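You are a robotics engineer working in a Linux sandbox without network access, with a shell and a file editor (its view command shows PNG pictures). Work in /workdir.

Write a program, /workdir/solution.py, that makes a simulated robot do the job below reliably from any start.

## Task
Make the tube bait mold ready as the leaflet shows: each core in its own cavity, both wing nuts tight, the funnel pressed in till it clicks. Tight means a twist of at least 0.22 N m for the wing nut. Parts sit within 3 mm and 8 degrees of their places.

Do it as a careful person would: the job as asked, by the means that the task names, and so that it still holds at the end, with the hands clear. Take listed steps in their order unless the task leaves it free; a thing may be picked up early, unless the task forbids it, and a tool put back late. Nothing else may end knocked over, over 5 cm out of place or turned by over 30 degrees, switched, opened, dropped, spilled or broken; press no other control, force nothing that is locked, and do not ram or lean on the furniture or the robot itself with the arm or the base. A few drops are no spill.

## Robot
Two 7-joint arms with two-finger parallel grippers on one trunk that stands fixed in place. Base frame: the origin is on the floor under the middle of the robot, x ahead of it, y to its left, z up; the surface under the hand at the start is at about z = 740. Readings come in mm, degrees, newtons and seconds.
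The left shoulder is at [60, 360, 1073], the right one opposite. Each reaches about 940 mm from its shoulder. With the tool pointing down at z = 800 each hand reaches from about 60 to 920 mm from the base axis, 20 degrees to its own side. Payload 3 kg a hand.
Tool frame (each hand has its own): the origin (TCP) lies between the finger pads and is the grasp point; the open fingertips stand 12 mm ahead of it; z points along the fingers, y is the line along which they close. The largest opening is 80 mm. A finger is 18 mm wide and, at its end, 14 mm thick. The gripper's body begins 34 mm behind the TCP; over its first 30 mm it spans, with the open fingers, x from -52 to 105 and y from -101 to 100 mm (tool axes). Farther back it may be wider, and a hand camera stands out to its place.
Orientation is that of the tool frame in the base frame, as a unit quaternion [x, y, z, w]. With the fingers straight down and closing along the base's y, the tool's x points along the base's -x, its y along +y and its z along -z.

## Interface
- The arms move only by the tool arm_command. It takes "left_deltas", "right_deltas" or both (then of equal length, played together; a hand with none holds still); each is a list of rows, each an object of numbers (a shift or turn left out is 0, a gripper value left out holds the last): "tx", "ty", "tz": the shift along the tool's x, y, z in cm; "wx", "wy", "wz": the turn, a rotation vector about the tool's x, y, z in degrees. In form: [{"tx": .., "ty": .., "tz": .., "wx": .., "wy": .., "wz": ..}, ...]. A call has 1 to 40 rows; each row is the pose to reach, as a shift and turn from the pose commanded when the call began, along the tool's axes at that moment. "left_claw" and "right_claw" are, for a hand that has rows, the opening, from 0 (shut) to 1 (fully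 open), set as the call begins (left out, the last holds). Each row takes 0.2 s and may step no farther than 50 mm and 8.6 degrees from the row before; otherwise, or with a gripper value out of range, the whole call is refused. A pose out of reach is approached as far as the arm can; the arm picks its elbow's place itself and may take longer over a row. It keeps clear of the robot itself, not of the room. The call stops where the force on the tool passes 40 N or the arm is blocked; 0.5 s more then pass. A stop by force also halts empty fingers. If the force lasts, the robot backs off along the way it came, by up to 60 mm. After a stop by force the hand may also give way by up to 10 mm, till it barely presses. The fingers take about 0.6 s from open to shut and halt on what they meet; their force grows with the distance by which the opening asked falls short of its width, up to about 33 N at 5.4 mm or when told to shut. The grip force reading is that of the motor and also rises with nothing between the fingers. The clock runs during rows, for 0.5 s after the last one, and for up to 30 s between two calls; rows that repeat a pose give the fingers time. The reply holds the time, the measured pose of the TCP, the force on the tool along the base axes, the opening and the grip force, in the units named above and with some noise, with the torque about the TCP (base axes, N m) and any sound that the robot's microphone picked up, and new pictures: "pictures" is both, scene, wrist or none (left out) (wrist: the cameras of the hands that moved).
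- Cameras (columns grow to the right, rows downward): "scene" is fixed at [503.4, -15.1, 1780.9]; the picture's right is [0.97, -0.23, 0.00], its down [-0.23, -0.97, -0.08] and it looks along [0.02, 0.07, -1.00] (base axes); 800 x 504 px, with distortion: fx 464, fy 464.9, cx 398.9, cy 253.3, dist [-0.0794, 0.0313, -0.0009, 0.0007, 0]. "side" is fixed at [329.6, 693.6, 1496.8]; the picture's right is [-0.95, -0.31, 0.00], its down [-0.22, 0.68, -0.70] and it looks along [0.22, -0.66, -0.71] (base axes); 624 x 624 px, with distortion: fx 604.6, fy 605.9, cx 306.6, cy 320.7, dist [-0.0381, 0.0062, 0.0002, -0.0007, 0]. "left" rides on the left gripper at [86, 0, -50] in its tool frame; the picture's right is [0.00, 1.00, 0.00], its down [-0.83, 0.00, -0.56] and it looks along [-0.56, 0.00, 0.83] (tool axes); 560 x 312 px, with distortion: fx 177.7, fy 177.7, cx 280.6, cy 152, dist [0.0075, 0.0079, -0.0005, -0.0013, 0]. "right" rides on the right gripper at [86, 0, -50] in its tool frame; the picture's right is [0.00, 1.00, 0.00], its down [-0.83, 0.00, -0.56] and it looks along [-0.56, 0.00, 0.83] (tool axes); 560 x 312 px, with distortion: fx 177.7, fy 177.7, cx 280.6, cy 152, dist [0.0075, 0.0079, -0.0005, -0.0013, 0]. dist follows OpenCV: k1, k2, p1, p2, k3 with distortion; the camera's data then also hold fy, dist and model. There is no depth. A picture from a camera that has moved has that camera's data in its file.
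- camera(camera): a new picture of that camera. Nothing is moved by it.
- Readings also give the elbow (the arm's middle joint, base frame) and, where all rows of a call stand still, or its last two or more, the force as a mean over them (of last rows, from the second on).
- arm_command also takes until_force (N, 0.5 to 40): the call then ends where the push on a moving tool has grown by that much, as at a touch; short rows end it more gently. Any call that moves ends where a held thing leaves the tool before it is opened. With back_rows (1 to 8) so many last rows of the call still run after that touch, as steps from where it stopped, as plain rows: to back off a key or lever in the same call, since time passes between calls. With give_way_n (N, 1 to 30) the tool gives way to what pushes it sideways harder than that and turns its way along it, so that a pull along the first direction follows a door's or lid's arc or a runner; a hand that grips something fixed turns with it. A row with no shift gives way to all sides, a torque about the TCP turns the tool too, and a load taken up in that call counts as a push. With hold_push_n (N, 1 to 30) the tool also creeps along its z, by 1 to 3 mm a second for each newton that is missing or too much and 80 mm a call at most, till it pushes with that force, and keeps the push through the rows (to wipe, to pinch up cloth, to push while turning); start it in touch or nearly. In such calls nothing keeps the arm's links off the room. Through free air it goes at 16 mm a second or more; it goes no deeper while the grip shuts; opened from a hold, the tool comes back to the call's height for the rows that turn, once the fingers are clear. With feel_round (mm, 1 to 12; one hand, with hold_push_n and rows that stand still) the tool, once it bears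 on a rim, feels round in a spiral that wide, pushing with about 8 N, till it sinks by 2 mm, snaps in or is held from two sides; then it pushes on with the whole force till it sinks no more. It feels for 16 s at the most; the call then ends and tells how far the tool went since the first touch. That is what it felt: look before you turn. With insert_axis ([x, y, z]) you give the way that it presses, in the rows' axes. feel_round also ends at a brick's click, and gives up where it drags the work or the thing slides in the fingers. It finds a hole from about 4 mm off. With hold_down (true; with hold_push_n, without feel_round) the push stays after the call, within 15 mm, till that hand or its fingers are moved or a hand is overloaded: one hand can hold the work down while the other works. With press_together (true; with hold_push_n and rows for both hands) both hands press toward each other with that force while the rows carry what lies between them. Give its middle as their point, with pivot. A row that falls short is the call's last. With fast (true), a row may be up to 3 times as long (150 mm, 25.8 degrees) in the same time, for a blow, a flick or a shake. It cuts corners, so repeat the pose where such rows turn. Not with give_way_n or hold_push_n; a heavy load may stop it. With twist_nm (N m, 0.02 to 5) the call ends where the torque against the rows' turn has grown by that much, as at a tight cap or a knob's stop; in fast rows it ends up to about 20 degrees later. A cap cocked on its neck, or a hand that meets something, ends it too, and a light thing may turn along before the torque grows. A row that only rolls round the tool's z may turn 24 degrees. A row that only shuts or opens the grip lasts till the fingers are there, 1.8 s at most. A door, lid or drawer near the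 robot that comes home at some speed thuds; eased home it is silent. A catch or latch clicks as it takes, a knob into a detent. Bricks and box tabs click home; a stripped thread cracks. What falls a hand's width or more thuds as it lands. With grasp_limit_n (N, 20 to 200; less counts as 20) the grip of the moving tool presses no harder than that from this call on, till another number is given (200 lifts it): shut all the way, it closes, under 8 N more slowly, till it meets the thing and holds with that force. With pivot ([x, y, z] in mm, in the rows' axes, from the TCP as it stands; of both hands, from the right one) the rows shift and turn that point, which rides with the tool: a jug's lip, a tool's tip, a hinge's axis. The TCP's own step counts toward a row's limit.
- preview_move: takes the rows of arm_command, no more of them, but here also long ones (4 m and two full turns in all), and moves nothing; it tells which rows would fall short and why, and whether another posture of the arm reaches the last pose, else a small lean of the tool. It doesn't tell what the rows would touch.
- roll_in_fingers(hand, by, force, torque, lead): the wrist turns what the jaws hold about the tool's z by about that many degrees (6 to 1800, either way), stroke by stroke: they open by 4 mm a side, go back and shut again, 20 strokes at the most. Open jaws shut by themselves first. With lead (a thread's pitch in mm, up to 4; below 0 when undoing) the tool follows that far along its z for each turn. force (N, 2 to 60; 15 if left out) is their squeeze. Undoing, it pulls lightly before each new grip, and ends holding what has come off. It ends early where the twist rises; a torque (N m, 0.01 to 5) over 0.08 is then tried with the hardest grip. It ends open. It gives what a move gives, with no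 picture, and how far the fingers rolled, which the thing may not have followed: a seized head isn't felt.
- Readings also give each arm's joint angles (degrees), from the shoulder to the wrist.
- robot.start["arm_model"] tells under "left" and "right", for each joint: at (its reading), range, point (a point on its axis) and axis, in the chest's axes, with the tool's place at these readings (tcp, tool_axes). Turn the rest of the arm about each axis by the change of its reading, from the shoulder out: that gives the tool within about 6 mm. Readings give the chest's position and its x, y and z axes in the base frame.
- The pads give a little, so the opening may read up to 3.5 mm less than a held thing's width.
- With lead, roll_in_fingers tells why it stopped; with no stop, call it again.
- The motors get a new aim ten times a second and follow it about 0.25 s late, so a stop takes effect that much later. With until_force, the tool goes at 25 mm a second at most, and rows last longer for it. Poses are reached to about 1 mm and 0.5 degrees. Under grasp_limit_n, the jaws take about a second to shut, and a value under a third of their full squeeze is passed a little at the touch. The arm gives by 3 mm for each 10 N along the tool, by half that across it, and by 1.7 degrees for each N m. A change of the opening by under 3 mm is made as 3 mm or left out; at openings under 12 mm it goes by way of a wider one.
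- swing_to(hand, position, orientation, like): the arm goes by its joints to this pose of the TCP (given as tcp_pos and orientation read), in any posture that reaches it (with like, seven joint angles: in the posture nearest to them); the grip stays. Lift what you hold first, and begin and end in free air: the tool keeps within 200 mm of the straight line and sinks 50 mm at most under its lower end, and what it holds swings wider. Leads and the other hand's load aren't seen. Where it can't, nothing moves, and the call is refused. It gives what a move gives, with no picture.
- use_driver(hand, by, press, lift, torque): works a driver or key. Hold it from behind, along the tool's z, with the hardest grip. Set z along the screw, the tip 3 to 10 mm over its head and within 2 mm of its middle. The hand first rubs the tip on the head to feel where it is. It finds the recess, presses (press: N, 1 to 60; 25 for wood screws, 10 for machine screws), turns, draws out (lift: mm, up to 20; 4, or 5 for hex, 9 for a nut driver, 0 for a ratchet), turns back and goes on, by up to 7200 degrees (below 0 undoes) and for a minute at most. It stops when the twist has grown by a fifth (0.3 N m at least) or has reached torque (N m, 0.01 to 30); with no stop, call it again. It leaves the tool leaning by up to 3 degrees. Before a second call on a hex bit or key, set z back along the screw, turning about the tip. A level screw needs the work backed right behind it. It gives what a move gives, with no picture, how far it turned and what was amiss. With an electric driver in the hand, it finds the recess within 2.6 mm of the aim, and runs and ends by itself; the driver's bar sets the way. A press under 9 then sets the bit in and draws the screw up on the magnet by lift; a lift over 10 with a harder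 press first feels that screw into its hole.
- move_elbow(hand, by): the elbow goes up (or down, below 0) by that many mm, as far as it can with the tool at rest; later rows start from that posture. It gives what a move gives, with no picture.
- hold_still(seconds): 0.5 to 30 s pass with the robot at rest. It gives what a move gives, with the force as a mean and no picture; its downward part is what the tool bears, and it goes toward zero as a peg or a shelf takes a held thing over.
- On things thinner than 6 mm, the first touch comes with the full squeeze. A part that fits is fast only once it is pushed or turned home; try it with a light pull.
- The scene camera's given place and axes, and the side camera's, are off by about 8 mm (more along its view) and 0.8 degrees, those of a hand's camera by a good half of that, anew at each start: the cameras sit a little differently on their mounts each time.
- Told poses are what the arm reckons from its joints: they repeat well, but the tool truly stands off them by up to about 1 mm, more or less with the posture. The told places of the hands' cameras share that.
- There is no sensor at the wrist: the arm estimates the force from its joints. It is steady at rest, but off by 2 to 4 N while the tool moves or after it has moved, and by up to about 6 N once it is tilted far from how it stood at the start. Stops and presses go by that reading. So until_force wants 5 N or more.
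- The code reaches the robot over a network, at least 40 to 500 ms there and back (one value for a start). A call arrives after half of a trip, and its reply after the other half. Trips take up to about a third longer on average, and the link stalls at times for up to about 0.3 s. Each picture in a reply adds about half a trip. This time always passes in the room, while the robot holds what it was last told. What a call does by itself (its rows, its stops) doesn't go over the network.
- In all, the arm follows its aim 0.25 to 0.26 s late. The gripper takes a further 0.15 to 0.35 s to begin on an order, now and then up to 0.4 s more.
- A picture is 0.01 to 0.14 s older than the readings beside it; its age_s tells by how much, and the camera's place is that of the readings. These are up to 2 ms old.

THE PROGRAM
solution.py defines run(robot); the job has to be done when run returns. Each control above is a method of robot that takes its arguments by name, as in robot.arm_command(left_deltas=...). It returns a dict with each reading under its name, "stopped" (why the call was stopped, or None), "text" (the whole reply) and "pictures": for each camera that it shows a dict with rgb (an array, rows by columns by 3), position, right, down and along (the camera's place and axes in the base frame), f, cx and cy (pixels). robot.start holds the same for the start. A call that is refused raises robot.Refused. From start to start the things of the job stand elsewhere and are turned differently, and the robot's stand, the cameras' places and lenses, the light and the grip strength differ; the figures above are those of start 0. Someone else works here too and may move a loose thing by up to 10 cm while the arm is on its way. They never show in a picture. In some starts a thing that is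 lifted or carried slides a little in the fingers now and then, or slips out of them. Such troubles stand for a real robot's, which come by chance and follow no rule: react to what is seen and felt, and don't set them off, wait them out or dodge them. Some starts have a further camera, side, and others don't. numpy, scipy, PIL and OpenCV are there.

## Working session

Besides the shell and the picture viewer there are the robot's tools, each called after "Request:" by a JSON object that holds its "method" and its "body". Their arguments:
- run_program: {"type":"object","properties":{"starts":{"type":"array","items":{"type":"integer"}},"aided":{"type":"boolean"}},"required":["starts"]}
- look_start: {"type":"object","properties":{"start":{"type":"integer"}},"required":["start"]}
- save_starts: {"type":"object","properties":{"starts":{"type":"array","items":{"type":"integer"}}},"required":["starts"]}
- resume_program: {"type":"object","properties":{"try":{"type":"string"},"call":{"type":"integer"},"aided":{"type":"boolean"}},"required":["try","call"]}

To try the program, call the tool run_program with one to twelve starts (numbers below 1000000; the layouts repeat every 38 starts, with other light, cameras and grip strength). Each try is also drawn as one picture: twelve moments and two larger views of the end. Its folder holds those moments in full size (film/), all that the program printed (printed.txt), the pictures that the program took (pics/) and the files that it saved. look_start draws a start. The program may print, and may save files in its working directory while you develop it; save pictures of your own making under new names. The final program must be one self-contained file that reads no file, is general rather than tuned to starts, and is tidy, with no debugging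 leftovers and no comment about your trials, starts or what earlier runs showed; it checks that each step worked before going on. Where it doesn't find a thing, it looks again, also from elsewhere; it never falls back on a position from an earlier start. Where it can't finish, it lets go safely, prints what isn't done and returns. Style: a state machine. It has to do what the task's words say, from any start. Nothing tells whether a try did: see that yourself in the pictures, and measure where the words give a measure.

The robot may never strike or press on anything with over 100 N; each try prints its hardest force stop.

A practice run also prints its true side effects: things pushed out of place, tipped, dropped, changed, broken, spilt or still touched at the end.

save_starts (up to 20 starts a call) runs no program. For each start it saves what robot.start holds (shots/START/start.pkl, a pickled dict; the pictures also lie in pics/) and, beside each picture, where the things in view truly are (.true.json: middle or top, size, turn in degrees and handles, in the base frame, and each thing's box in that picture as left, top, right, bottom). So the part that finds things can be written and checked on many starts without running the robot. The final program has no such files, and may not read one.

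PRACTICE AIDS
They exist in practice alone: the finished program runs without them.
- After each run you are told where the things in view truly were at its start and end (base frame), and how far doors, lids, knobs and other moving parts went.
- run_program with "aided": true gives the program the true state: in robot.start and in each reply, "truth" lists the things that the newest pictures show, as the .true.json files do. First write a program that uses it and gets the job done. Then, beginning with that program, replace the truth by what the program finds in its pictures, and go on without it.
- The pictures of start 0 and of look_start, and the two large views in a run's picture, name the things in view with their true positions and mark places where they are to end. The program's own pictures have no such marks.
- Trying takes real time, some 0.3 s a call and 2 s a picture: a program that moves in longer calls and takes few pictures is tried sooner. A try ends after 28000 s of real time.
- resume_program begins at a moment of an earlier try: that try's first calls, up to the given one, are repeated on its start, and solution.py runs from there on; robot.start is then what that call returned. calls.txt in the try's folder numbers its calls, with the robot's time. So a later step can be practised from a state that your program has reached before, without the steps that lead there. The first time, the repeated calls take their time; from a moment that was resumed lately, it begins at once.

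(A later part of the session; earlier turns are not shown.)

```bash
cd /workdir && cat dev/runlib.py dev/lib.py dev/spy.py dev/inject.py dev/build.sh dev/ed.py dev/sum.py dev/c.sh dev/drops.py dev/t15.py; ls runs | tail -30
```

```text
exec(open('/workdir/dev/lib.py').read())
KINDS={k.name:k for k in CORES+[PIN,LID,NUT,FUNNEL,MOLD,CLOSED_MOLD,RACK,LEAFLET]}
def load_run(path):
    import os
    fs=sorted((f for f in glob.glob(path+'/pics/*.png') if '/000_' not in f),key=lambda f:int(os.path.basename(f).split('_')[0]))
    V={};F=[];f=open(path+'/pics.pkl','rb')
    while True:
        try: e=pickle.load(f)
        except Exception: break
        if 'fit' in e: F.append(e); continue
        p=dict(e['pic']); p['rgb']=cv2.imread(fs[e['n']])[...,::-1].copy() if p['rgb'] is None else cv2.imdecode(p['rgb'],1)
        c=Camera.__new__(Camera); c.told_mount=e['told']; c.mount_error=e['err']; c.table_tint=e['tint']
        v=View(p,c,e['tool'],e['opening']); v.truth=e['truth']; v.e=e; v.n=e['n']; V[e['n']]=v
    last={}
    for v in V.values(): last[v.e['side']]=v.camera
    for v in V.values(): v.camera=last[v.e['side']]
    return V,F
def crop(v,point,r=30,sc=5,items=()):
    im=draw(v,items,sc,crop=False) if items else cv2.resize(v.picture['rgb'],None,fx=sc,fy=sc,interpolation=cv2.INTER_CUBIC)
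    p=np.round(v.project(np.array(point,float))).astype(int); im=np.pad(im,((r*sc,r*sc),(r*sc,r*sc),(0,0)))
    p=np.clip(p,0,(559,311)); return im[p[1]*sc:(p[1]+2*r)*sc,p[0]*sc:(p[0]+2*r)*sc]
def tile(ims,cols,name='a'):
    h=max(i.shape[0] for i in ims); w=max(i.shape[1] for i in ims); rows=-(-len(ims)//cols)
    S=np.zeros((rows*h,cols*w,3),np.uint8)
    for k,i in enumerate(ims): S[k//cols*h:k//cols*h+i.shape[0],k%cols*w:k%cols*w+i.shape[1]]=i
    cv2.imwrite('/workdir/view/%s.png'%name,S[...,::-1])
def surveys(V,F):
    """lists of views that each FIND used"""
    out=[];cur=[];prev=None
    for n in sorted(V):
        s=V[n].e['state']
        if s in('survey','calibrate'):
            cur.append(V[n])
        elif cur: out.append(cur);cur=[]
    if cur: out.append(cur)
    return out
def fit_things(F,upto,names):
    T={}
    for e in F:
        if max(e['views'] or [0])>upto: break
        if e['kind'] in names and e['fit'] in('leaflet','slab','judge'): T[e['kind']]=Thing(KINDS[e['kind']],e['pose'],e['q'])
    return T
import glob,sys,time,pickle
sys.path.insert(0,'/workdir/dev')
from data import load,sheet
for _f in sorted(glob.glob('/workdir/src/[0-9]*.py')): exec(compile(open(_f).read(),_f,'exec'))
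np.set_printoptions(suppress=True,precision=2,linewidth=200)
def mkviews(log):
    cams={}; out=[]
    for e in log:
        h=e['cam']
        if h not in('left','right'): continue
        s=e['read']; T=pose(s[h+'_tcp_pos'],Rotation.from_quat(s[h+'_orientation']).as_matrix())
        cams.setdefault(h,Camera(e['pic'],T))
        v=View(e['pic'],cams[h],T,s[h+'_grip_width']); v.tag=e['tag']; v.hand=h; v.truth=e.get('truth'); out.append(v)
    return cams,out
def draw(v,items,sc=3,pad=14,crop=True,mask=False):
    im=cv2.resize(v.picture['rgb'],None,fx=sc,fy=sc,interpolation=cv2.INTER_CUBIC); P=[]
    if mask:
        m=cv2.resize(v.free,None,fx=sc,fy=sc,interpolation=cv2.INTER_NEAREST)>.5; im[~m]=im[~m]//2+np.array([0,0,90],np.uint8)
    for s,T in items:
        l=trace(s,T,v); P.append(l.pixels)
        for p,b in zip(l.pixels,l.bounding):
            q=np.round((p+.5)*sc-.5).astype(int); im[q[1],q[0]]=(0,255,255) if b else (255,0,255)
            if sc>=4: im[q[1]:q[1]+2,q[0]:q[0]+2]=im[q[1],q[0]]
    P=np.vstack(P)
    if crop and len(P):
        a=np.maximum(P.min(0)-pad,0).astype(int)*sc; b=(P.max(0)+pad).astype(int)*sc; im=im[a[1]:b[1],a[0]:b[0]]
    return im
NOM=pose((86,0,-50),np.column_stack([Y,(-0.8277,0,-0.5612),(-0.5612,0,0.8277)]))
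def true_thing(t):
    n=t['name']; c=np.array(t['centre']); R=turn(t['yaw']*Z)
    if n=='mold core':
        k=int(np.argmin(abs(np.array((40,45,50,55))-max(t['size'])))); L=40+5*k
        return Thing(CORES[k],pose([*(c-(L/2-8)*R[:,1])[:2],c[2]-11.5],R))
    if n=='dowel pin': return Thing(PIN,pose(c-13*Z))
    if n=='upper mold half': return Thing(LID,pose(c-23*Z,R))
    if n=='pin rack': return Thing(RACK,pose([*c[:2],TABLE],R))
    if n=='wing nut': R=R@turn(t['tilt']*X); return Thing(NUT,pose(c-11*R[:,2],R))
    if n=='sprue funnel': R=R@turn(t['tilt']*X); return Thing(FUNNEL,pose(c-17*R[:,2],R))
    if n=='mold leaflet': return Thing(LEAFLET,flat_pose(*c[:2],TABLE,t['yaw'])@pose((0,-96.5,0)))
def true_things(seen):
    T=[true_thing(t) for t in seen]; T=[t for t in T if t]
    r=[t for t in T if t.kind is RACK]
    if r: T.append(Thing(MOLD,flat_pose(r[0].pose[0,3]-95,r[0].pose[1,3]+260,TABLE,-90)))
    return T
def versus(t,TT):
    o=min((u for u in TT if u.kind is t.kind),key=lambda u:np.linalg.norm(u.centre-t.centre))
    a=np.linalg.norm(turn_vector(o.pose[:3,:3].T@t.pose[:3,:3]))
    if t.kind in(PIN,FUNNEL,NUT): a=angle_between(o.pose[:3,2],t.pose[:3,2])
    if t.kind is RACK: a=min(a,180-a)
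    return np.linalg.norm(o.centre-t.centre),a


# ================================================================ DEV ONLY
import pickle, time, sys, traceback
np.set_printoptions(suppress=True, precision=1, linewidth=220)
_out = open('out.txt', 'w'); _pics = open('pics.pkl', 'wb'); _t0 = time.time(); _S = {'truth': [], 'n': 0, 'calls': 0, 'state': '', 'clock': 0}
_print = print
def log(*a): _out.write(' '.join(map(str, a)) + '\n'); _out.flush()
def print(*a): log('!!', *a); _print(*a)
_KNOWN = ('clock', 'left_', 'right_', 'chest', 'left joints', 'right joints', 'pictures')
class _Spy:
    def __init__(s, r): s.r = r; s.start = r.start; s.Refused = r.Refused
    def __getattr__(s, n):
        f = getattr(s.r, n)
        def call(**k):
            r = f(**k); _S['calls'] += 1; _S['clock'] = r.get('clock', _S['clock']); h = 'left' if 'left_deltas' in k or k.get('hand') == 'left' else 'right'
            if r.get('pictures') and 'truth' in r: _S['truth'] = r['truth']
            extra = [l.split('; the commanded')[0][:150] for l in r['text'].split('\n') if not l.startswith(_KNOWN) and l.strip()]
            opts = {a: (round(b, 2) if isinstance(b, float) else b) for a, b in k.items() if 'deltas' not in a and a != 'insert_axis'}
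            if h + '_tcp_pos' in r: log('      c%d' % _S['calls'], h[0], len(k.get(h + '_deltas', [])), opts or '', r[h + '_tcp_pos'], 'F', r[h + '_wrist_force'], 'Mz', r[h + '_wrist_torque'][2], 'w', r[h + '_grip_width'], 'q', np.round(r[h + '_joint angles']).astype(int), extra or '')
            return r
        return call
def _vs(t):
    N = {'upper half': 'upper mold half', 'funnel': 'sprue funnel', 'rack': 'pin rack', 'leaflet': 'mold leaflet'}.get(t.kind.name, 'mold core' if 'core' in t.kind.name else t.kind.name)
    k = t.kind
    for c in CORES + [PIN, FUNNEL]:
        if c.name == k.name: k = c
    m = spot(t.pose, (k.shape.corners.min(0) + k.shape.corners.max(0)) / 2)
    if N == 'mold leaflet': m = spot(t.pose, (0, 96.5, 132))
    T = [u for u in _S['truth'] if u['name'] == N]
    s = '%s q%.2f %s yaw %.0f tilt %.0f' % (t.kind.name, t.quality, m, heading(t.pose), angle_between(t.pose[:3, 2], Z))
    if T:
        u = min(T, key=lambda u: math.dist(u['centre'], m)); s += ' | off %s yaw %.0f tilt %.0f' % (m - u['centre'], u['yaw'], u['tilt'])
    return s
def _wrap(owner, name, after):
    f = owner[name] if isinstance(owner, dict) else getattr(owner, name)
    def g(*a, **k):
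        r = f(*a, **k); after(r, *a); return r
    if isinstance(owner, dict): owner[name] = g
    else: setattr(owner, name, g)
def _keep(v, arm):
    v.n = _S['n']; _S['n'] += 1
    p = dict(v.picture); p['rgb'] = None
    pickle.dump(dict(n=v.n, state=_S['state'], task=_S['job'].task.name, side=arm.side, pic=p, tool=v.tool, opening=v.opening, truth=_S['truth'], told=arm.camera.told_mount, err=arm.camera.mount_error.copy(), tint=arm.camera.table_tint, call=_S['calls']), _pics); _pics.flush()
    log('    pic', v.n)
def _fit(tag, t, views):
    pickle.dump(dict(fit=tag, kind=t.kind.name, pose=t.pose, q=t.quality, views=[v.n for v in views], task=_S['job'].task.name, state=_S['state']), _pics); _pics.flush()
    log('  ', tag, _vs(t), [v.n for v in views])
_wrap(Arm, 'look', _keep)
_G = globals()
_wrap(_G, 'locate_again', lambda r, t, l, v: _fit('again', r, v))
_wrap(_G, 'locate_held', lambda r, k, w, v: (_fit('held', r, [v]), log('      moved', (inverse(v.tool) @ r.pose)[:3, 3] - (inverse(v.tool) @ w)[:3, 3], turn_vector(v.tool[:3, :3].T @ r.pose[:3, :3] @ w[:3, :3].T @ v.tool[:3, :3]))))
_wrap(_G, 'find_leaflet', lambda r, m, a: _fit('leaflet', r, m.views))
_wrap(_G, 'find_slab', lambda r, k, m, *a: _fit('slab', r, best_views(m.views, r.centre, 4)))
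_wrap(_G, 'judge', lambda r, k, w, v: _S.__setitem__('judged', (r, v)) or (sys._getframe(2).f_code.co_name in ('pick', 'calibrate') and _fit('judge', r, v)))
_wrap(Task, 'sighted', lambda r, t, m, v: _fit('sighted ' + ('yes' if r else 'NO') + ' d%s' % (_S['judged'][0].pose[:3, 3] - (m @ t.seat)[:3, 3]), *_S['judged']))
_wrap(Job, 'sight_mold', lambda r, j, v, *a: log('   mold', r[:3, 3], 'moved', r[:3, 3] - j.arm.mold[:3, 3], '%.2f' % (heading(r) - heading(j.arm.mold))))
_wrap(Job, 'replan', lambda r, j, *a: log('   plan', j.plan.arm.side, 'cost %.1f' % j.plan.cost, 'seats' if j.plan.seats else 'to %s' % j.thing.kind.centre(j.plan.goal), 'loose' * j.plan.grasp.loose, 'w', j.plan.grasp.width, 'pick', j.plan.pick[:3, 3], 'lean', lean_of(j.plan.pick)[:2], lean_of(j.plan.goal @ j.plan.grasp.tool)[:2]))
_wrap(Job, 'find', lambda r, j: [_fit('found', t, best_views(j.views, t.centre, 3)) for t in j.loose])
_wrap(Job, 'calibrate', lambda r, j: [log('   cal', a.side, a.mold[:3, 3], '%.2f' % heading(a.mold), a.camera.mount_error) for a in j.arms])
def _state(name):
    f = getattr(Job, name)
    def g(self):
        _S['state'] = name; _S['job'] = self
        log('%s %s  [call %d clock %.0f real %.0f]' % (name.upper(), self.task.name, _S['calls'], _S['clock'], time.time() - _t0))
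        return f(self)
    setattr(Job, name, g)
for _s in State:
    if _s is not State.END: _state(_s.name.lower())
def run(robot):
    _S['truth'] = robot.start.get('truth', [])
    try: Job(_Spy(robot)).run()
    except Exception: log(traceback.format_exc()); raise
    log('END [call %d clock %.0f real %.0f pics %d]' % (_S['calls'], _S['clock'], time.time() - _t0, _S['n']))
# dev only: lets go of the load over the mold now and then, to practise the recovery
_travel = Job.travel; _dropped = {}
def _dropping(self, goal, opening=WIDE):
    arm = self.arm
    if '_rng' not in _S: _S['_rng'] = np.random.default_rng(int(self.robot.start['left_tcp_pos'][0] * 10) + SEED)
    rng = _S['_rng']
    if self.held is not None and self.plan.seats and _S['state'] == 'carry' and self.task not in _dropped:
        _dropped[self.task] = 1
        if rng.random() < CHANCE.get(self.task.kind.name.split()[-1], 0):
            route = self.room(self.thing).route(arm, arm.pose, goal, arm.opening, Thing(self.thing.kind, self.held))
            local = [spot(inverse(self.mold.pose) @ p, (0, 0, 8)) for p in route or []]
            over = [k for k, p in enumerate(local) if abs(p[0]) < 105 and abs(p[1]) < 68]
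            if over:
                k = int(rng.choice(over[:max(1, len(over) - 2)]))
                arm.follow(route[:max(1, k - 1)])
                if self.holding():
                    arm.command(route[max(1, k - 1):k + 2] + route[min(k + 1, len(route) - 1):][:1], arm.opening + 8)
                    arm.grip(0)
                    log('   DROPPED at', local[k])
                raise Setback('injected drop')
    return _travel(self, goal, opening)
Job.travel = _dropping
cd /workdir
if [ "$1" = final ]; then cat src/[0-9]*.py > solution.py
elif [ -n "$1" ]; then { cat src/[0-9]*.py dev/spy.py; echo "SEED = ${2:-0}; CHANCE = $1"; cat dev/inject.py; } > solution.py
else cat src/[0-9]*.py dev/spy.py > solution.py; fi; python3 -m py_compile solution.py && wc solution.py; rm -rf __pycache__
import glob
def path(n): return glob.glob('/workdir/src/%s_*'%n)[0]
def sub(n, old, new, count=1):
    p=path(n); s=open(p).read(); assert s.count(old)>=1, (p, old[:70]); open(p,'w').write(s.replace(old,new,count))
def between(n, a, b, new):
    p=path(n); s=open(p).read(); i=s.index(a); j=s.index(b,i); open(p,'w').write(s[:i]+new+s[j:])
import sys,glob,re
for d in sorted(glob.glob('/workdir/runs/%s_start*'%sys.argv[1]),key=lambda d:int(d.split('start')[1])):
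    try: L=open(d+'/out.txt').read().splitlines()
    except Exception: print(d,'no log'); continue
    print('==',d.split('/')[-1],L[-1][:90] if L else '')
    st=''
    for i,l in enumerate(L):
        if re.match('[A-Z_]+ .*call',l): st=l
        if l.startswith('!!') and 'ready' not in l: print('  ',l[3:110],'@',st.split()[0],re.search(r'call (\d+)',st).group(1),'L%d'%(i+1))
        if 'Traceback' in l: print('\n'.join(L[-5:]))
# c.sh RUN from to : compact log lines
sed -n "$2,$3p" /workdir/runs/$1/out.txt | grep -v '^    pic' | sed -e "s/'hold_push_n'/HP/; s/'twist_nm'/TW/; s/'[a-z]*_claw'/c/; s/'until_force'/UF/; s/'pictures': 'wrist'/P/; s/ ([a-z]* hand)//; s/the force on the tool changed by as much as was asked/touch/; s/^ *//; s/, /,/g" | { if [ -z "$4" ]; then sed -e "s/ q \[[^]]* \([-0-9]*\)\]/ q7 \1/"; else cat; fi; } | cut -c1-${5:-170}
exec(open('/workdir/dev/runlib.py').read())
# drops.py BATCH kindword : true place and close pictures of the thing at the last survey
import re
NAME={'pin':'dowel pin','half':'upper mold half','nut':'wing nut','funnel':'sprue funnel','core':'mold core'}
ims=[]
for s in sys.argv[3:]:
    d='/workdir/runs/%s_start%s'%(sys.argv[1],s); V,F=load_run(d); S=surveys(V,F)[-1]
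    mold=[e['pose'] for e in F if e['kind']=='lower half'][-1]
    T={}
    for v in S:
        for u in v.truth:
            if u['name']==NAME[sys.argv[2]]: T[tuple(u['centre'])]=u
    for u in T.values():
        c=np.array(u['centre']); l=spot(inverse(mold),c)
        if abs(abs(l[0])-68)<2 and abs(l[1]-30)<2: continue
        print(s,'local',l.round(0),'yaw',u['yaw'],'tilt',u['tilt'],'base',c)
        r=45 if sys.argv[2]!='half' else 110
        ims+=[cv2.resize(crop(v,c,r,4),(300,300),interpolation=cv2.INTER_AREA) for v in best_views(S,c,2)]
tile(ims,4)
import resource
exec(open('/workdir/dev/runlib.py').read())
def rss(t): print(t,'peak MB',resource.getrusage(0).ru_maxrss//1024,'cpu %.1f'%time.process_time())
run=sys.argv[1]; V,F=load_run(run); V={k:v for k,v in V.items() if k<32}; rss('load')
start=pickle.load(open('/workdir/shots/%d/start.pkl'%(int(run.split('start')[1])%38),'rb'))
class R: pass
R.start=start; R.Refused=KeyError
job=Job(R); s=surveys(V,F)[0]; T=fit_things(F,s[-1].n,('leaflet','lower half'))
job.leaflet,job.mold,job.views=T['leaflet'],T['lower half'],s
job.area=table_area(Mosaic(s,TABLE+8)); rss('area')
job.find(); rss('find')
for t in job.loose: print(t.kind.name,round(t.quality,2),t.centre)
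for task in job.tasks[::3]+job.tasks[7:8]:
    job.task=task; job.thing=[t for t in job.loose if t.kind is task.kind][0]; job.replan(); rss(task.name)
016_start20
016_start3
016_start9
017_start0
018_start0
019_start0
019_start1
019_start2
019_start3
019_start4
019_start5
019_start6
019_start7
020_start1
020_start2
020_start3
020_start4
020_start5
020_start6
020_start7
020_start8
021_start10
021_start11
021_start12
021_start13
021_start14
021_start15
021_start16
021_start17
021_start9
```

```bash
cd /workdir && python3 dev/sum.py 021
```

```text
== 021_start9 END [call 894 clock 2470 real 2556 pics 289]
   blue core: injected drop @ CARRY 168 L306
   blue core: the fingers met something on their way down @ PICK 219 L401
   blue core: it is not where it was seen @ INSPECT 269 L494
   blue core: it is no longer where it was @ PICK 328 L591
   second dowel pin: injected drop @ CARRY 480 L861
   upper half: injected drop @ CARRY 626 L1120
   upper half: the yellow core is not in its place @ REVIEW 674 L1219
   yellow core: it is not in sight @ CHOOSE 733 L1295
   yellow core: it is not where it was seen @ INSPECT 779 L1383
   yellow core: the arm did not get there @ SURVEY 789 L1451
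   yellow core: the arm did not get there @ REVIEW 878 L1541
   Not done: upper half, first wing nut, second wing nut, funnel. @ LEAVE 893 L1551
== 021_start10 END [call 849 clock 2246 real 2333 pics 289]
   red core: injected drop @ CARRY 89 L158
   green core: it has slipped @ CARRY 205 L369
   blue core: it has slipped @ CARRY 280 L508
   first dowel pin: injected drop @ CARRY 372 L678
   first dowel pin: there is no way to take it @ CHOOSE 422 L758
   first dowel pin: there is no way to take it @ CHOOSE 470 L839
   second dowel pin: injected drop @ CARRY 525 L938
   second dowel pin: the first dowel pin is not in its place @ REVIEW 629 L1139
   first dowel pin: there is no way to take it @ CHOOSE 685 L1212
   first dowel pin: there is no way to take it @ CHOOSE 735 L1294
   first dowel pin: the first dowel pin is not in its place @ REVIEW 782 L1392
   first dowel pin: the first dowel pin is not in its place @ REVIEW 836 L1490
   Not done: first dowel pin, upper half, first wing nut, second wing nut, funnel. @ LEAVE 848 L1497
== 021_start11 END [call 1240 clock 3348 real 3603 pics 304]
   red core: it is not where it was seen @ INSPECT 78 L142
   red core: injected drop @ CARRY 138 L247
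   yellow core: injected drop @ CARRY 283 L496
   blue core: injected drop @ CARRY 422 L743
   upper half: injected drop @ CARRY 614 L1085
   upper half: it is not in sight @ CHOOSE 690 L1213
   second wing nut: injected drop @ CARRY 921 L1569
   funnel: injected drop @ CARRY 1153 L1902
== 021_start12 END [call 758 clock 2048 real 2213 pics 227]
   red core: injected drop @ CARRY 82 L149
   yellow core: injected drop @ CARRY 197 L353
   blue core: injected drop @ CARRY 303 L556
   second dowel pin: injected drop @ CARRY 469 L838
   second dowel pin: it is no longer where it was @ PICK 521 L932
   second dowel pin: it is not where it was seen @ INSPECT 607 L1082
   second dowel pin: there is no way to take it @ CHOOSE 658 L1154
   second dowel pin: it is not where it was seen @ INSPECT 702 L1244
   second dowel pin: there is no way to take it @ CHOOSE 751 L1313
   Not done: second dowel pin, upper half, first wing nut, second wing nut, funnel. @ LEAVE 757 L1323
== 021_start13 END [call 1294 clock 3561 real 3737 pics 405]
   red core: injected drop @ CARRY 90 L159
   red core: it has slipped @ CARRY 187 L326
   yellow core: it has slipped @ CARRY 294 L511
   yellow core: it has slipped @ CARRY 350 L612
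   yellow core: it is not where it was seen @ INSPECT 455 L801
   yellow core: injected drop @ CARRY 521 L909
   green core: injected drop @ CARRY 645 L1119
   blue core: injected drop @ CARRY 760 L1325
   first dowel pin: injected drop @ CARRY 874 L1527
   first dowel pin: it is not where it was seen @ INSPECT 923 L1616
   first dowel pin: there is no way to take it @ CHOOSE 973 L1694
   second dowel pin: it is not in sight @ CHOOSE 1043 L1815
   second dowel pin: there is no way to take it @ CHOOSE 1092 L1894
   second dowel pin: there is no way to take it @ CHOOSE 1140 L1972
   second dowel pin: there is no way to take it @ CHOOSE 1188 L2050
   second dowel pin: there is no way to take it @ CHOOSE 1235 L2127
   second dowel pin: there is no way to take it @ CHOOSE 1287 L2209
   Not done: second dowel pin, upper half, first wing nut, second wing nut, funnel. @ LEAVE 1293 L2219
== 021_start14 END [call 858 clock 2358 real 2540 pics 255]
   yellow core: injected drop @ CARRY 105 L191
   green core: injected drop @ CARRY 215 L389
   blue core: injected drop @ CARRY 314 L563
   first dowel pin: injected drop @ CARRY 436 L771
   second dowel pin: injected drop @ CARRY 490 L866
   second dowel pin: it is not where it was seen @ INSPECT 537 L951
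   second dowel pin: it is not where it was seen @ INSPECT 584 L1035
   second dowel pin: the first dowel pin is not in its place @ REVIEW 740 L1314
   first dowel pin: it is not in sight @ CHOOSE 793 L1385
   first dowel pin: the first dowel pin is not in its place @ REVIEW 841 L1486
   Not done: first dowel pin, upper half, first wing nut, second wing nut, funnel. @ LEAVE 857 L1495
== 021_start15 END [call 1082 clock 2846 real 2946 pics 354]
   red core: injected drop @ CARRY 98 L171
   yellow core: injected drop @ CARRY 158 L277
   green core: injected drop @ CARRY 257 L455
   green core: it has slipped @ CARRY 316 L556
   blue core: injected drop @ CARRY 455 L798
   first dowel pin: injected drop @ CARRY 569 L1000
   first dowel pin: it has slipped @ CARRY 650 L1134
   second dowel pin: injected drop @ CARRY 743 L1305
   upper half: injected drop @ CARRY 825 L1459
   upper half: it is not in sight @ CHOOSE 879 L1551
   upper half: it is not in sight @ CHOOSE 930 L1643
   upper half: it is not in sight @ CHOOSE 978 L1732
   upper half: it is not in sight @ CHOOSE 1028 L1823
   upper half: it is not in sight @ CHOOSE 1077 L1913
   Not done: upper half, first wing nut, second wing nut, funnel. @ LEAVE 1081 L1921
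== 021_start16 END [call 732 clock 1982 real 2049 pics 224]
   yellow core: injected drop @ CARRY 108 L194
   first dowel pin: there is no way to take it @ INSPECT 259 L471
   first dowel pin: there is no way to take it @ CHOOSE 311 L543
   first dowel pin: injected drop @ CARRY 368 L643
   second dowel pin: there is no way to take it @ CHOOSE 488 L846
   second dowel pin: there is no way to take it @ CHOOSE 531 L917
   second dowel pin: there is no way to take it @ CHOOSE 574 L988
   second dowel pin: there is no way to take it @ INSPECT 620 L1074
   second dowel pin: there is no way to take it @ INSPECT 675 L1166
   second dowel pin: there is no way to take it @ CHOOSE 726 L1235
   Not done: second dowel pin, upper half, first wing nut, second wing nut, funnel. @ LEAVE 731 L1244
== 021_start17 END [call 975 clock 2521 real 2677 pics 323]
   red core: injected drop @ CARRY 91 L160
   yellow core: injected drop @ CARRY 183 L332
   yellow core: it has slipped @ CARRY 282 L498
   green core: injected drop @ CARRY 381 L677
   first dowel pin: injected drop @ CARRY 510 L914
   first dowel pin: it is not where it was seen @ INSPECT 558 L1004
   first dowel pin: there is no way to take it @ CHOOSE 613 L1085
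   first dowel pin: there is no way to take it @ CHOOSE 659 L1164
   second dowel pin: there is no way to take it @ CHOOSE 727 L1284
   second dowel pin: there is no way to take it @ CHOOSE 777 L1364
   second dowel pin: there is no way to take it @ CHOOSE 828 L1445
   second dowel pin: there is no way to take it @ CHOOSE 872 L1519
   second dowel pin: there is no way to take it @ CHOOSE 923 L1600
   second dowel pin: there is no way to take it @ CHOOSE 968 L1675
   Not done: second dowel pin, upper half, first wing nut, second wing nut, funnel. @ LEAVE 974 L1685
```

```bash
cd /workdir && sh dev/c.sh 021_start11 125 143; echo ...; grep -n "found\|slab" runs/021_start11/out.txt | sed -n 1,30p | cut -c1-170; cat runs/021_start11/printed.txt | tail -5; ls runs/021_start11
```

```text
found green core q0.98 [ 617.5 -106.8  751.6] yaw 17 tilt 0 | off [0.5 0.2 0.6] yaw 17 tilt 0 [24,27,22]
found blue core q1.07 [724.4 185.1 751.6] yaw 28 tilt 0 | off [0.4 0.1 0.6] yaw 29 tilt 0 [19,21,25]
found funnel q1.07 [822.3 -42.3 750.8] yaw 131 tilt 73 | off [ 0.3 -0.3 -0.2] yaw 95 tilt 73 [24,23,26]
found wing nut q1.03 [ 702.2 -391.9  748. ] yaw 83 tilt 90 | off [-0.8  0.1  0. ] yaw 84 tilt 90 [13,12,10]
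found wing nut q0.83 [ 532.2 -224.   748.1] yaw -136 tilt 90 | off [ 0.2 -1.   0.1] yaw -136 tilt 90 [7,10,11]
found dowel pin q0.70 [883.  -81.4 753.5] yaw 0 tilt 0 | off [0.  0.6 0.5] yaw -150 tilt 0 [26,22,28]
found dowel pin q0.68 [552.8  47.9 753.1] yaw 0 tilt 0 | off [-0.2 -0.1  0.1] yaw 178 tilt 0 [11,26,8]
CHOOSE red core  [call 78 clock 211 real 286]
plan right cost 0.0 seats  w 16 pick [576.6   9.6 765.8] lean [-0. -0.] [ 0.  -0.2]
INSPECT red core  [call 78 clock 211 real 286]
c79 r 9  [582.3,1.0,815.4] F [0.6,0.4,0.7] Mz -0.07 w 80.0 q7 82 
c80 r 2 {P} [582.3,0.9,815.4] F [0.6,0.3,0.6] Mz -0.08 w 80.0 q7 82 
c81 r 18  [586.7,13.2,816.6] F [0.4,-0.3,-0.1] Mz 0.01 w 80.0 q7 13 
c82 r 2 {P} [586.6,13.2,816.7] F [0.3,-0.4,0.0] Mz 0.01 w 80.0 q7 13 
again red core q0.01 [586.1  -0.7 751.4] yaw -148 tilt 0 | off [-38.9 -63.7   0.4] yaw 126 tilt 0 [29,30]
!! red core: it is not where it was seen
RECOVER red core  [call 82 clock 245 real 309]
...
80:   slab lower half q0.74 [719.3 -20.5 767.6] yaw -90 tilt 0 [14, 11, 19, 13]
120:   slab rack q1.42 [ 814.8 -280.   748.5] yaw 90 tilt 0 | off [-0.2 -0.   0.5] yaw -90 tilt 0 [13, 10, 21, 25]
121:   slab upper half q0.94 [ 641.8 -255.4  763.8] yaw 72 tilt 0 | off [-0.2 -0.4  0.8] yaw 72 tilt 0 [10, 7, 11, 9]
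122:   found upper half q0.94 [ 641.8 -255.4  763.8] yaw 72 tilt 0 | off [-0.2 -0.4  0.8] yaw 72 tilt 0 [10, 7, 11]
123:   found red core q1.14 [567.    2.2 752. ] yaw 128 tilt 0 | off [-0.   0.2  1. ] yaw 128 tilt 0 [22, 28, 26]
124:   found yellow core q1.05 [870.4  73.2 752. ] yaw -109 tilt 0 | off [0.4 1.2 1. ] yaw -114 tilt 0 [22, 28, 24]
125:   found green core q0.98 [ 617.5 -106.8  751.6] yaw 17 tilt 0 | off [0.5 0.2 0.6] yaw 17 tilt 0 [24, 27, 22]
126:   found blue core q1.07 [724.4 185.1 751.6] yaw 28 tilt 0 | off [0.4 0.1 0.6] yaw 29 tilt 0 [19, 21, 25]
127:   found funnel q1.07 [822.3 -42.3 750.8] yaw 131 tilt 73 | off [ 0.3 -0.3 -0.2] yaw 95 tilt 73 [24, 23, 26]
128:   found wing nut q1.03 [ 702.2 -391.9  748. ] yaw 83 tilt 90 | off [-0.8  0.1  0. ] yaw 84 tilt 90 [13, 12, 10]
129:   found wing nut q0.83 [ 532.2 -224.   748.1] yaw -136 tilt 90 | off [ 0.2 -1.   0.1] yaw -136 tilt 90 [7, 10, 11]
130:   found dowel pin q0.70 [883.  -81.4 753.5] yaw 0 tilt 0 | off [0.  0.6 0.5] yaw -150 tilt 0 [26, 22, 28]
131:   found dowel pin q0.68 [552.8  47.9 753.1] yaw 0 tilt 0 | off [-0.2 -0.1  0.1] yaw 178 tilt 0 [11, 26, 8]
208:   slab rack q1.45 [ 815.2 -279.9  748.2] yaw 90 tilt 0 | off [0.2 0.1 0.2] yaw -90 tilt 0 [38, 35, 37, 46]
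209:   slab upper half q0.93 [ 641.9 -255.4  763.7] yaw 72 tilt 0 | off [-0.1 -0.4  0.7] yaw 72 tilt 0 [35, 32, 48, 36]
210:   found upper half q0.93 [ 641.9 -255.4  763.7] yaw 72 tilt 0 | off [-0.1 -0.4  0.7] yaw 72 tilt 0 [35, 32, 48]
211:   found red core q1.00 [625.2  62.9 751.6] yaw 126 tilt 0 | off [ 0.2 -0.1  0.6] yaw 126 tilt 0 [46, 47, 36]
212:   found yellow core q0.88 [870.3  72.1 751.6] yaw -112 tilt 0 | off [0.3 0.1 0.6] yaw -114 tilt 0 [43, 44, 36]
213:   found green core q0.93 [ 617.8 -107.   751.5] yaw 16 tilt 0 | off [ 0.8 -0.   0.5] yaw 17 tilt 0 [36, 33, 35]
214:   found blue core q1.14 [724.2 184.3 751.9] yaw 28 tilt 0 | off [ 0.2 -0.7  0.9] yaw 29 tilt 0 [44, 48, 46]
215:   found funnel q0.97 [823.7 -42.5 750.1] yaw 134 tilt 73 | off [ 1.7 -0.5 -0.9] yaw 95 tilt 73 [47, 46, 43]
216:   found wing nut q1.02 [ 702.2 -391.7  748.1] yaw 83 tilt 90 | off [-0.8  0.3  0.1] yaw 84 tilt 90 [38, 37, 34]
217:   found wing nut q0.82 [ 532.3 -224.   747.9] yaw -136 tilt 90 | off [ 0.3 -1.  -0.1] yaw -136 tilt 90 [32, 35, 36]
218:   found dowel pin q0.72 [883.7 -82.1 753. ] yaw -0 tilt 0 | off [ 0.7 -0.1  0. ] yaw -150 tilt 0 [47, 46, 43]
219:   found dowel pin q0.66 [552.7  48.1 753.1] yaw 0 tilt 0 | off [-0.3  0.1  0.1] yaw 178 tilt 0 [36, 47, 33]
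319:   slab rack q1.44 [ 815.  -279.9  748.4] yaw 90 tilt 0 | off [-0.   0.1  0.4] yaw -90 tilt 0 [58, 56, 57, 67]
320:   slab upper half q0.97 [ 642.1 -255.5  763.9] yaw 72 tilt 0 | off [ 0.1 -0.5  0.9] yaw 72 tilt 0 [58, 56, 53, 69]
321:   found upper half q0.97 [ 642.1 -255.5  763.9] yaw 72 tilt 0 | off [ 0.1 -0.5  0.9] yaw 72 tilt 0 [58, 56, 53]
322:   found red core q1.02 [601.5  26.9 748.1] yaw -130 tilt 90 | off [-0.5 -0.1  0.1] yaw -117 tilt 90 [68, 62, 69]
323:   found yellow core q0.89 [869.1  70.4 751.5] yaw -118 tilt 0 | off [-0.9 -1.6  0.5] yaw -114 tilt 0 [59, 65, 62]
upper half: injected drop
upper half: it is not in sight
second wing nut: injected drop
funnel: injected drop
The mold is ready.
calls.txt
film
film.png
out.txt
pics
pics.pkl
printed.txt
solution.py
```

```bash
cd /workdir && grep -v "^      c\|^    pic" runs/021_start12/out.txt | sed -n '/DROPPED/h;$!d' ; awk 'NR>835' runs/021_start12/out.txt | grep -v "^      c\|^    pic" | grep -i "pin\|plan" | grep -v "^SURVEY\|^FIND\|^RECOVER" | cut -c1-190; echo; awk 'NR>440' runs/021_start16/out.txt | grep -v "^      c\|^    pic" | grep -i "pin\|plan" | grep -v "^SURVEY\|^FIND\|^RECOVER" | cut -c1-190 | head -50
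```

```text
!! second dowel pin: injected drop
   sighted NO d[-0.2  0.1  0.2] dowel pin q0.25 [650.2 -37.7 769.4] yaw -90 tilt 1 | off [-22.8  51.3  24.4] yaw 176 tilt 90 [145, 146, 147]
   found dowel pin q0.52 [671.7 -88.1 744.7] yaw 0 tilt 90 | off [-1.3  0.9 -0.3] yaw 176 tilt 90 [146, 147, 137]
CHOOSE second dowel pin  [call 513 clock 1354 real 1512]
   plan right cost 10.4 to [540.  240.  744.9]  w 10 pick [671.7 -86.3 753.7] lean [5. 0.] [ 4.3 -2.5]
INSPECT second dowel pin  [call 513 clock 1354 real 1519]
   again dowel pin q0.46 [671.9 -88.5 744.8] yaw 4 tilt 90 | off [-1.1  0.5 -0.2] yaw 176 tilt 90 [148, 149]
   plan right cost 9.8 to [540.  240.  744.9]  w 10 pick [ 672.7 -100.7  752.8] lean [0. 0.] [ 0. -0.]
PICK second dowel pin  [call 521 clock 1391 real 1555]
   judge dowel pin q0.20 [671.8 -88.7 744.9] yaw 4 tilt 90 | off [-1.2  0.3 -0.1] yaw 176 tilt 90 [150]
!! second dowel pin: it is no longer where it was
   sighted NO d[-0.   0.3 -0. ] dowel pin q0.21 [650.3 -37.6 769. ] yaw -90 tilt 0 | off [-22.7  51.4  24. ] yaw 176 tilt 90 [165, 166, 167]
   found dowel pin q0.42 [671.6 -87.3 744.9] yaw 1 tilt 90 | off [-1.4  1.7 -0.1] yaw 176 tilt 90 [167, 165, 166]
CHOOSE second dowel pin  [call 569 clock 1513 real 1676]
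   plan right cost 10.2 to [530.  240.  744.9]  w 10 pick [671.7 -94.5 755.8] lean [25.   0.5] [21.7 12.5]
INSPECT second dowel pin  [call 569 clock 1513 real 1684]
   again dowel pin q0.49 [671.8 -88.5 744.9] yaw 0 tilt 90 | off [-1.2  0.5 -0.1] yaw 176 tilt 90 [168, 169]
   plan right cost 10.1 to [530.  240.  744.9]  w 10 pick [671.8 -86.7 753.9] lean [5. 0.] [ 4.3 -2.5]
PICK second dowel pin  [call 576 clock 1550 real 1727]
   judge dowel pin q0.48 [672.7 -88.2 744.9] yaw -1 tilt 90 | off [-0.3  0.8 -0.1] yaw 176 tilt 90 [170]
CARRY second dowel pin  [call 582 clock 1569 real 1741]
SET_DOWN second dowel pin  [call 584 clock 1576 real 1753]
CHOOSE second dowel pin  [call 587 clock 1583 real 1761]
   plan left cost 6.5 to [530.  240.  752.9]  w 10 pick [535.9 250.3 755.2] lean [-43.3  25. ] [ 0. 40.]
INSPECT second dowel pin  [call 587 clock 1583 real 1766]
   again dowel pin q0.53 [530.6 238.4 744.6] yaw 149 tilt 90 | off [ 0.6  0.4 -0.4] yaw 150 tilt 90 [171, 172]
   plan left cost 8.0 to [520.  250.  744.9]  w 10 pick [524.3 228.  752.6] lean [-0.  0.] [ 0. -0.]
PICK second dowel pin  [call 596 clock 1611 real 1796]
   judge dowel pin q0.46 [530.6 238.7 744.6] yaw 149 tilt 90 | off [ 0.6  0.7 -0.4] yaw 150 tilt 90 [173]
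CARRY second dowel pin  [call 602 clock 1628 real 1809]
SET_DOWN second dowel pin  [call 604 clock 1636 real 1821]
CHOOSE second dowel pin  [call 607 clock 1643 real 1830]
   plan right cost 6.2 to [510.  250.  752.9]  w 10 pick [509.7 244.1 755.2] lean [ 25.  -43.3] [ 20.  -34.6]
INSPECT second dowel pin  [call 607 clock 1643 real 1835]
   again dowel pin q0.42 [520.7 251.2 744.8] yaw 117 tilt 90 | off [-0.3  1.2 -0.2] yaw -60 tilt 90 [174, 175]
!! second dowel pin: it is not where it was seen
   sighted NO d[0.  0.1 0.2] dowel pin q0.15 [650.2 -37.9 769.4] yaw -90 tilt 0 | off [   0.2 -135.9   -0.6] yaw -146 tilt 0 [189, 190, 191]
   found dowel pin q0.37 [449.7 139.3 744.9] yaw 106 tilt 90 | off [ -71.3 -110.7   -0.1] yaw -60 tilt 90 [185, 183, 178]
CHOOSE second dowel pin  [call 658 clock 1767 real 1938]
!! second dowel pin: there is no way to take it
   sighted NO d[-0.   0.  -0.4] dowel pin q0.25 [650.1 -37.8 768.7] yaw -90 tilt 1 | off [   0.1 -135.8   -1.3] yaw -146 tilt 0 [206, 207, 208]
   found dowel pin q0.42 [520.6 249.7 744.8] yaw 119 tilt 90 | off [-0.4 -0.3 -0.2] yaw -60 tilt 90 [195, 192, 208]
CHOOSE second dowel pin  [call 702 clock 1890 real 2058]
   plan right cost 9.1 to [510.  250.  744.9]  w 10 pick [513.4 245.7 752.8] lean [-0.  0.] [ 0. -0.]
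INSPECT second dowel pin  [call 702 clock 1890 real 2064]
   again dowel pin q0.42 [520.9 251.1 745. ] yaw 118 tilt 90 | off [-0.1  1.1 -0. ] yaw -60 tilt 90 [209, 210]
!! second dowel pin: it is not where it was seen
   sighted NO d[-0.1  0.4  0.2] dowel pin q0.18 [650.1 -37.7 769.3] yaw -90 tilt 0 | off [   0.1 -135.7   -0.7] yaw -146 tilt 0 [224, 225, 226]
   found dowel pin q0.32 [ 446.  -189.8  745. ] yaw 142 tilt 90 | off [-204.  -287.8  -25. ] yaw -146 tilt 0 [212, 213, 226]
CHOOSE second dowel pin  [call 751 clock 2023 real 2191]
!! second dowel pin: there is no way to take it
LEAVE second dowel pin  [call 757 clock 2047 real 2211]
!! Not done: second dowel pin, upper half, first wing nut, second wing nut, funnel.

   plan left cost 7.5 to [480.  180.  744.9] loose w 26 pick [747.5  -5.  755.3] lean [ -0. -48.] [24.  41.6]
INSPECT first dowel pin  [call 259 clock 696 real 793]
   again dowel pin q0.55 [751.6  -5.2 744.9] yaw 153 tilt 90 | off [-0.4 -0.2 -0.1] yaw -25 tilt 90 [72, 73]
!! first dowel pin: there is no way to take it
   found dowel pin q0.52 [ 738.5 -189.   752.9] yaw -0 tilt 0 | off [ 0.5  1.  -0.1] yaw -163 tilt 0 [86, 83, 82]
   found dowel pin q0.40 [751.9  -5.8 744.9] yaw 158 tilt 90 | off [-0.1 -0.8 -0.1] yaw -25 tilt 90 [88, 87, 84]
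CHOOSE first dowel pin  [call 311 clock 828 real 926]
!! first dowel pin: there is no way to take it
   found dowel pin q0.58 [ 738.  -190.   753.1] yaw -0 tilt 0 | off [-0.  -0.   0.1] yaw -163 tilt 0 [96, 94, 103]
   found dowel pin q0.37 [ 745.6 -241.5  745. ] yaw 130 tilt 90 | off [  7.6 -51.5  -8. ] yaw -163 tilt 0 [96, 94, 103]
CHOOSE first dowel pin  [call 355 clock 945 real 1050]
   plan right cost 0.9 seats  w 10 pick [ 738.  -191.9  766.4] lean [20. -0.] [ 9.9 17.2]
INSPECT first dowel pin  [call 355 clock 945 real 1050]
   again dowel pin q0.55 [ 738.1 -189.5  753.1] yaw 0 tilt 0 | off [0.1 0.5 0.1] yaw -163 tilt 0 [106, 107]
   plan right cost 0.9 seats  w 10 pick [ 738.1 -190.9  766.6] lean [15. -0.] [ 7.4 12.9]
PICK first dowel pin  [call 361 clock 969 real 1068]
   judge dowel pin q0.43 [ 737.7 -190.6  753.2] yaw -0 tilt 0 | off [-0.3 -0.6  0.2] yaw -163 tilt 0 [108]
CARRY first dowel pin  [call 368 clock 991 real 1086]
!! first dowel pin: injected drop
   sighted NO d[-0.  -0.3  0.4] dowel pin q0.17 [599.7  47.3 771.1] yaw -90 tilt 0 | off [-58.3  52.3  26.1] yaw -90 tilt 90 [122, 123, 124]
   found dowel pin q0.51 [751.9  -5.7 745.3] yaw 158 tilt 90 | off [-0.1 -0.7  0.3] yaw -25 tilt 90 [123, 113, 115]
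   found dowel pin q0.41 [657.1  -4.1 745. ] yaw 91 tilt 90 | off [-0.9  0.9 -0. ] yaw -90 tilt 90 [124, 123, 122]
CHOOSE first dowel pin  [call 414 clock 1106 real 1203]
   plan left cost 8.3 to [490.  190.  744.9]  w 10 pick [645.   -4.3 753. ] lean [-0.  0.] [ 0. -0.]
INSPECT first dowel pin  [call 414 clock 1106 real 1207]
   again dowel pin q0.48 [657.3  -5.8 744.8] yaw 87 tilt 90 | off [-0.7 -0.8 -0.2] yaw -90 tilt 90 [125, 126]
   plan left cost 9.1 to [490.  200.  744.9]  w 10 pick [669.5  -6.4 752.8] lean [ 0. -0.] [ 0. -0.]
PICK first dowel pin  [call 422 clock 1142 real 1245]
   judge dowel pin q0.52 [657.6  -5.4 744.9] yaw 88 tilt 90 | off [-0.4 -0.4 -0.1] yaw -90 tilt 90 [127]
CARRY first dowel pin  [call 428 clock 1160 real 1260]
SET_DOWN first dowel pin  [call 429 clock 1165 real 1267]
CHOOSE first dowel pin  [call 432 clock 1172 real 1275]
   plan left cost 7.5 to [490.  190.  752.9]  w 10 pick [500.3 205.9 755.2] lean [-25.   43.3] [ 0. 40.]
INSPECT first dowel pin  [call 432 clock 1172 real 1281]
   again dowel pin q0.46 [491.  199.9 744.8] yaw 120 tilt 90 | off [-0.  -0.1 -0.2] yaw -59 tilt 90 [128, 129]
   plan left cost 8.7 to [480.  190.  744.9]  w 10 pick [498.  204.  752.8] lean [-0.  0.] [ 0. -0.]
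PICK first dowel pin  [call 438 clock 1191 real 1303]
   judge dowel pin q0.38 [490.6 200.2 744.8] yaw 120 tilt 90 | off [-0.4  0.2 -0.2] yaw -59 tilt 90 [130]
CARRY first dowel pin  [call 443 clock 1209 real 1316]
SET_DOWN first dowel pin  [call 444 clock 1212 real 1320]
CHOOSE first dowel pin  [call 447 clock 1219 real 1327]
   plan left cost 6.8 to [460.  180.  752.9]  w 10 pick [490.3 195.9 755.2] lean [-25.   43.3] [ 0. 40.]
INSPECT first dowel pin  [call 447 clock 1219 real 1332]
   again dowel pin q0.44 [480.3 189.  744.9] yaw 115 tilt 90 | off [ 0.3 -1.  -0.1] yaw -60 tilt 90 [131, 132]
   plan left cost 7.3 to [480.  190.  752.9]  w 10 pick [491.1 194.  755.2] lean [-21.1  45.3] [ 0. 40.]
PICK first dowel pin  [call 452 clock 1235 real 1350]
   judge dowel pin q0.58 [480.1 189.8 744.9] yaw 116 tilt 90 | off [ 0.1 -0.2 -0.1] yaw -60 tilt 90 [133]
CARRY first dowel pin  [call 458 clock 1255 real 1364]
SET_DOWN first dowel pin  [call 460 clock 1266 real 1380]
CHOOSE first dowel pin  [call 463 clock 1274 real 1387]
```

```bash
cd /workdir && python3 dev/drops.py 021 pin 10 12 13 14 16 17
```

```text
10 local [-26.  18.  33.] yaw 170.0 tilt 90 base [688. 156. 773.]
12 local [-220.  -99.    5.] yaw -60.0 tilt 90 base [521. 250. 745.]
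13 local [-35.   9.  31.] yaw -41.0 tilt 90 base [678.  15. 773.]
14 local [-24.  51.  23.] yaw -10.0 tilt 0 base [671.  54. 765.]
16 local [-15. 182.   4.] yaw -25.0 tilt 90 base [752.  -5. 745.]
17 local [-103.   37.   10.] yaw 159.0 tilt 132 base [707.  83. 752.]
```

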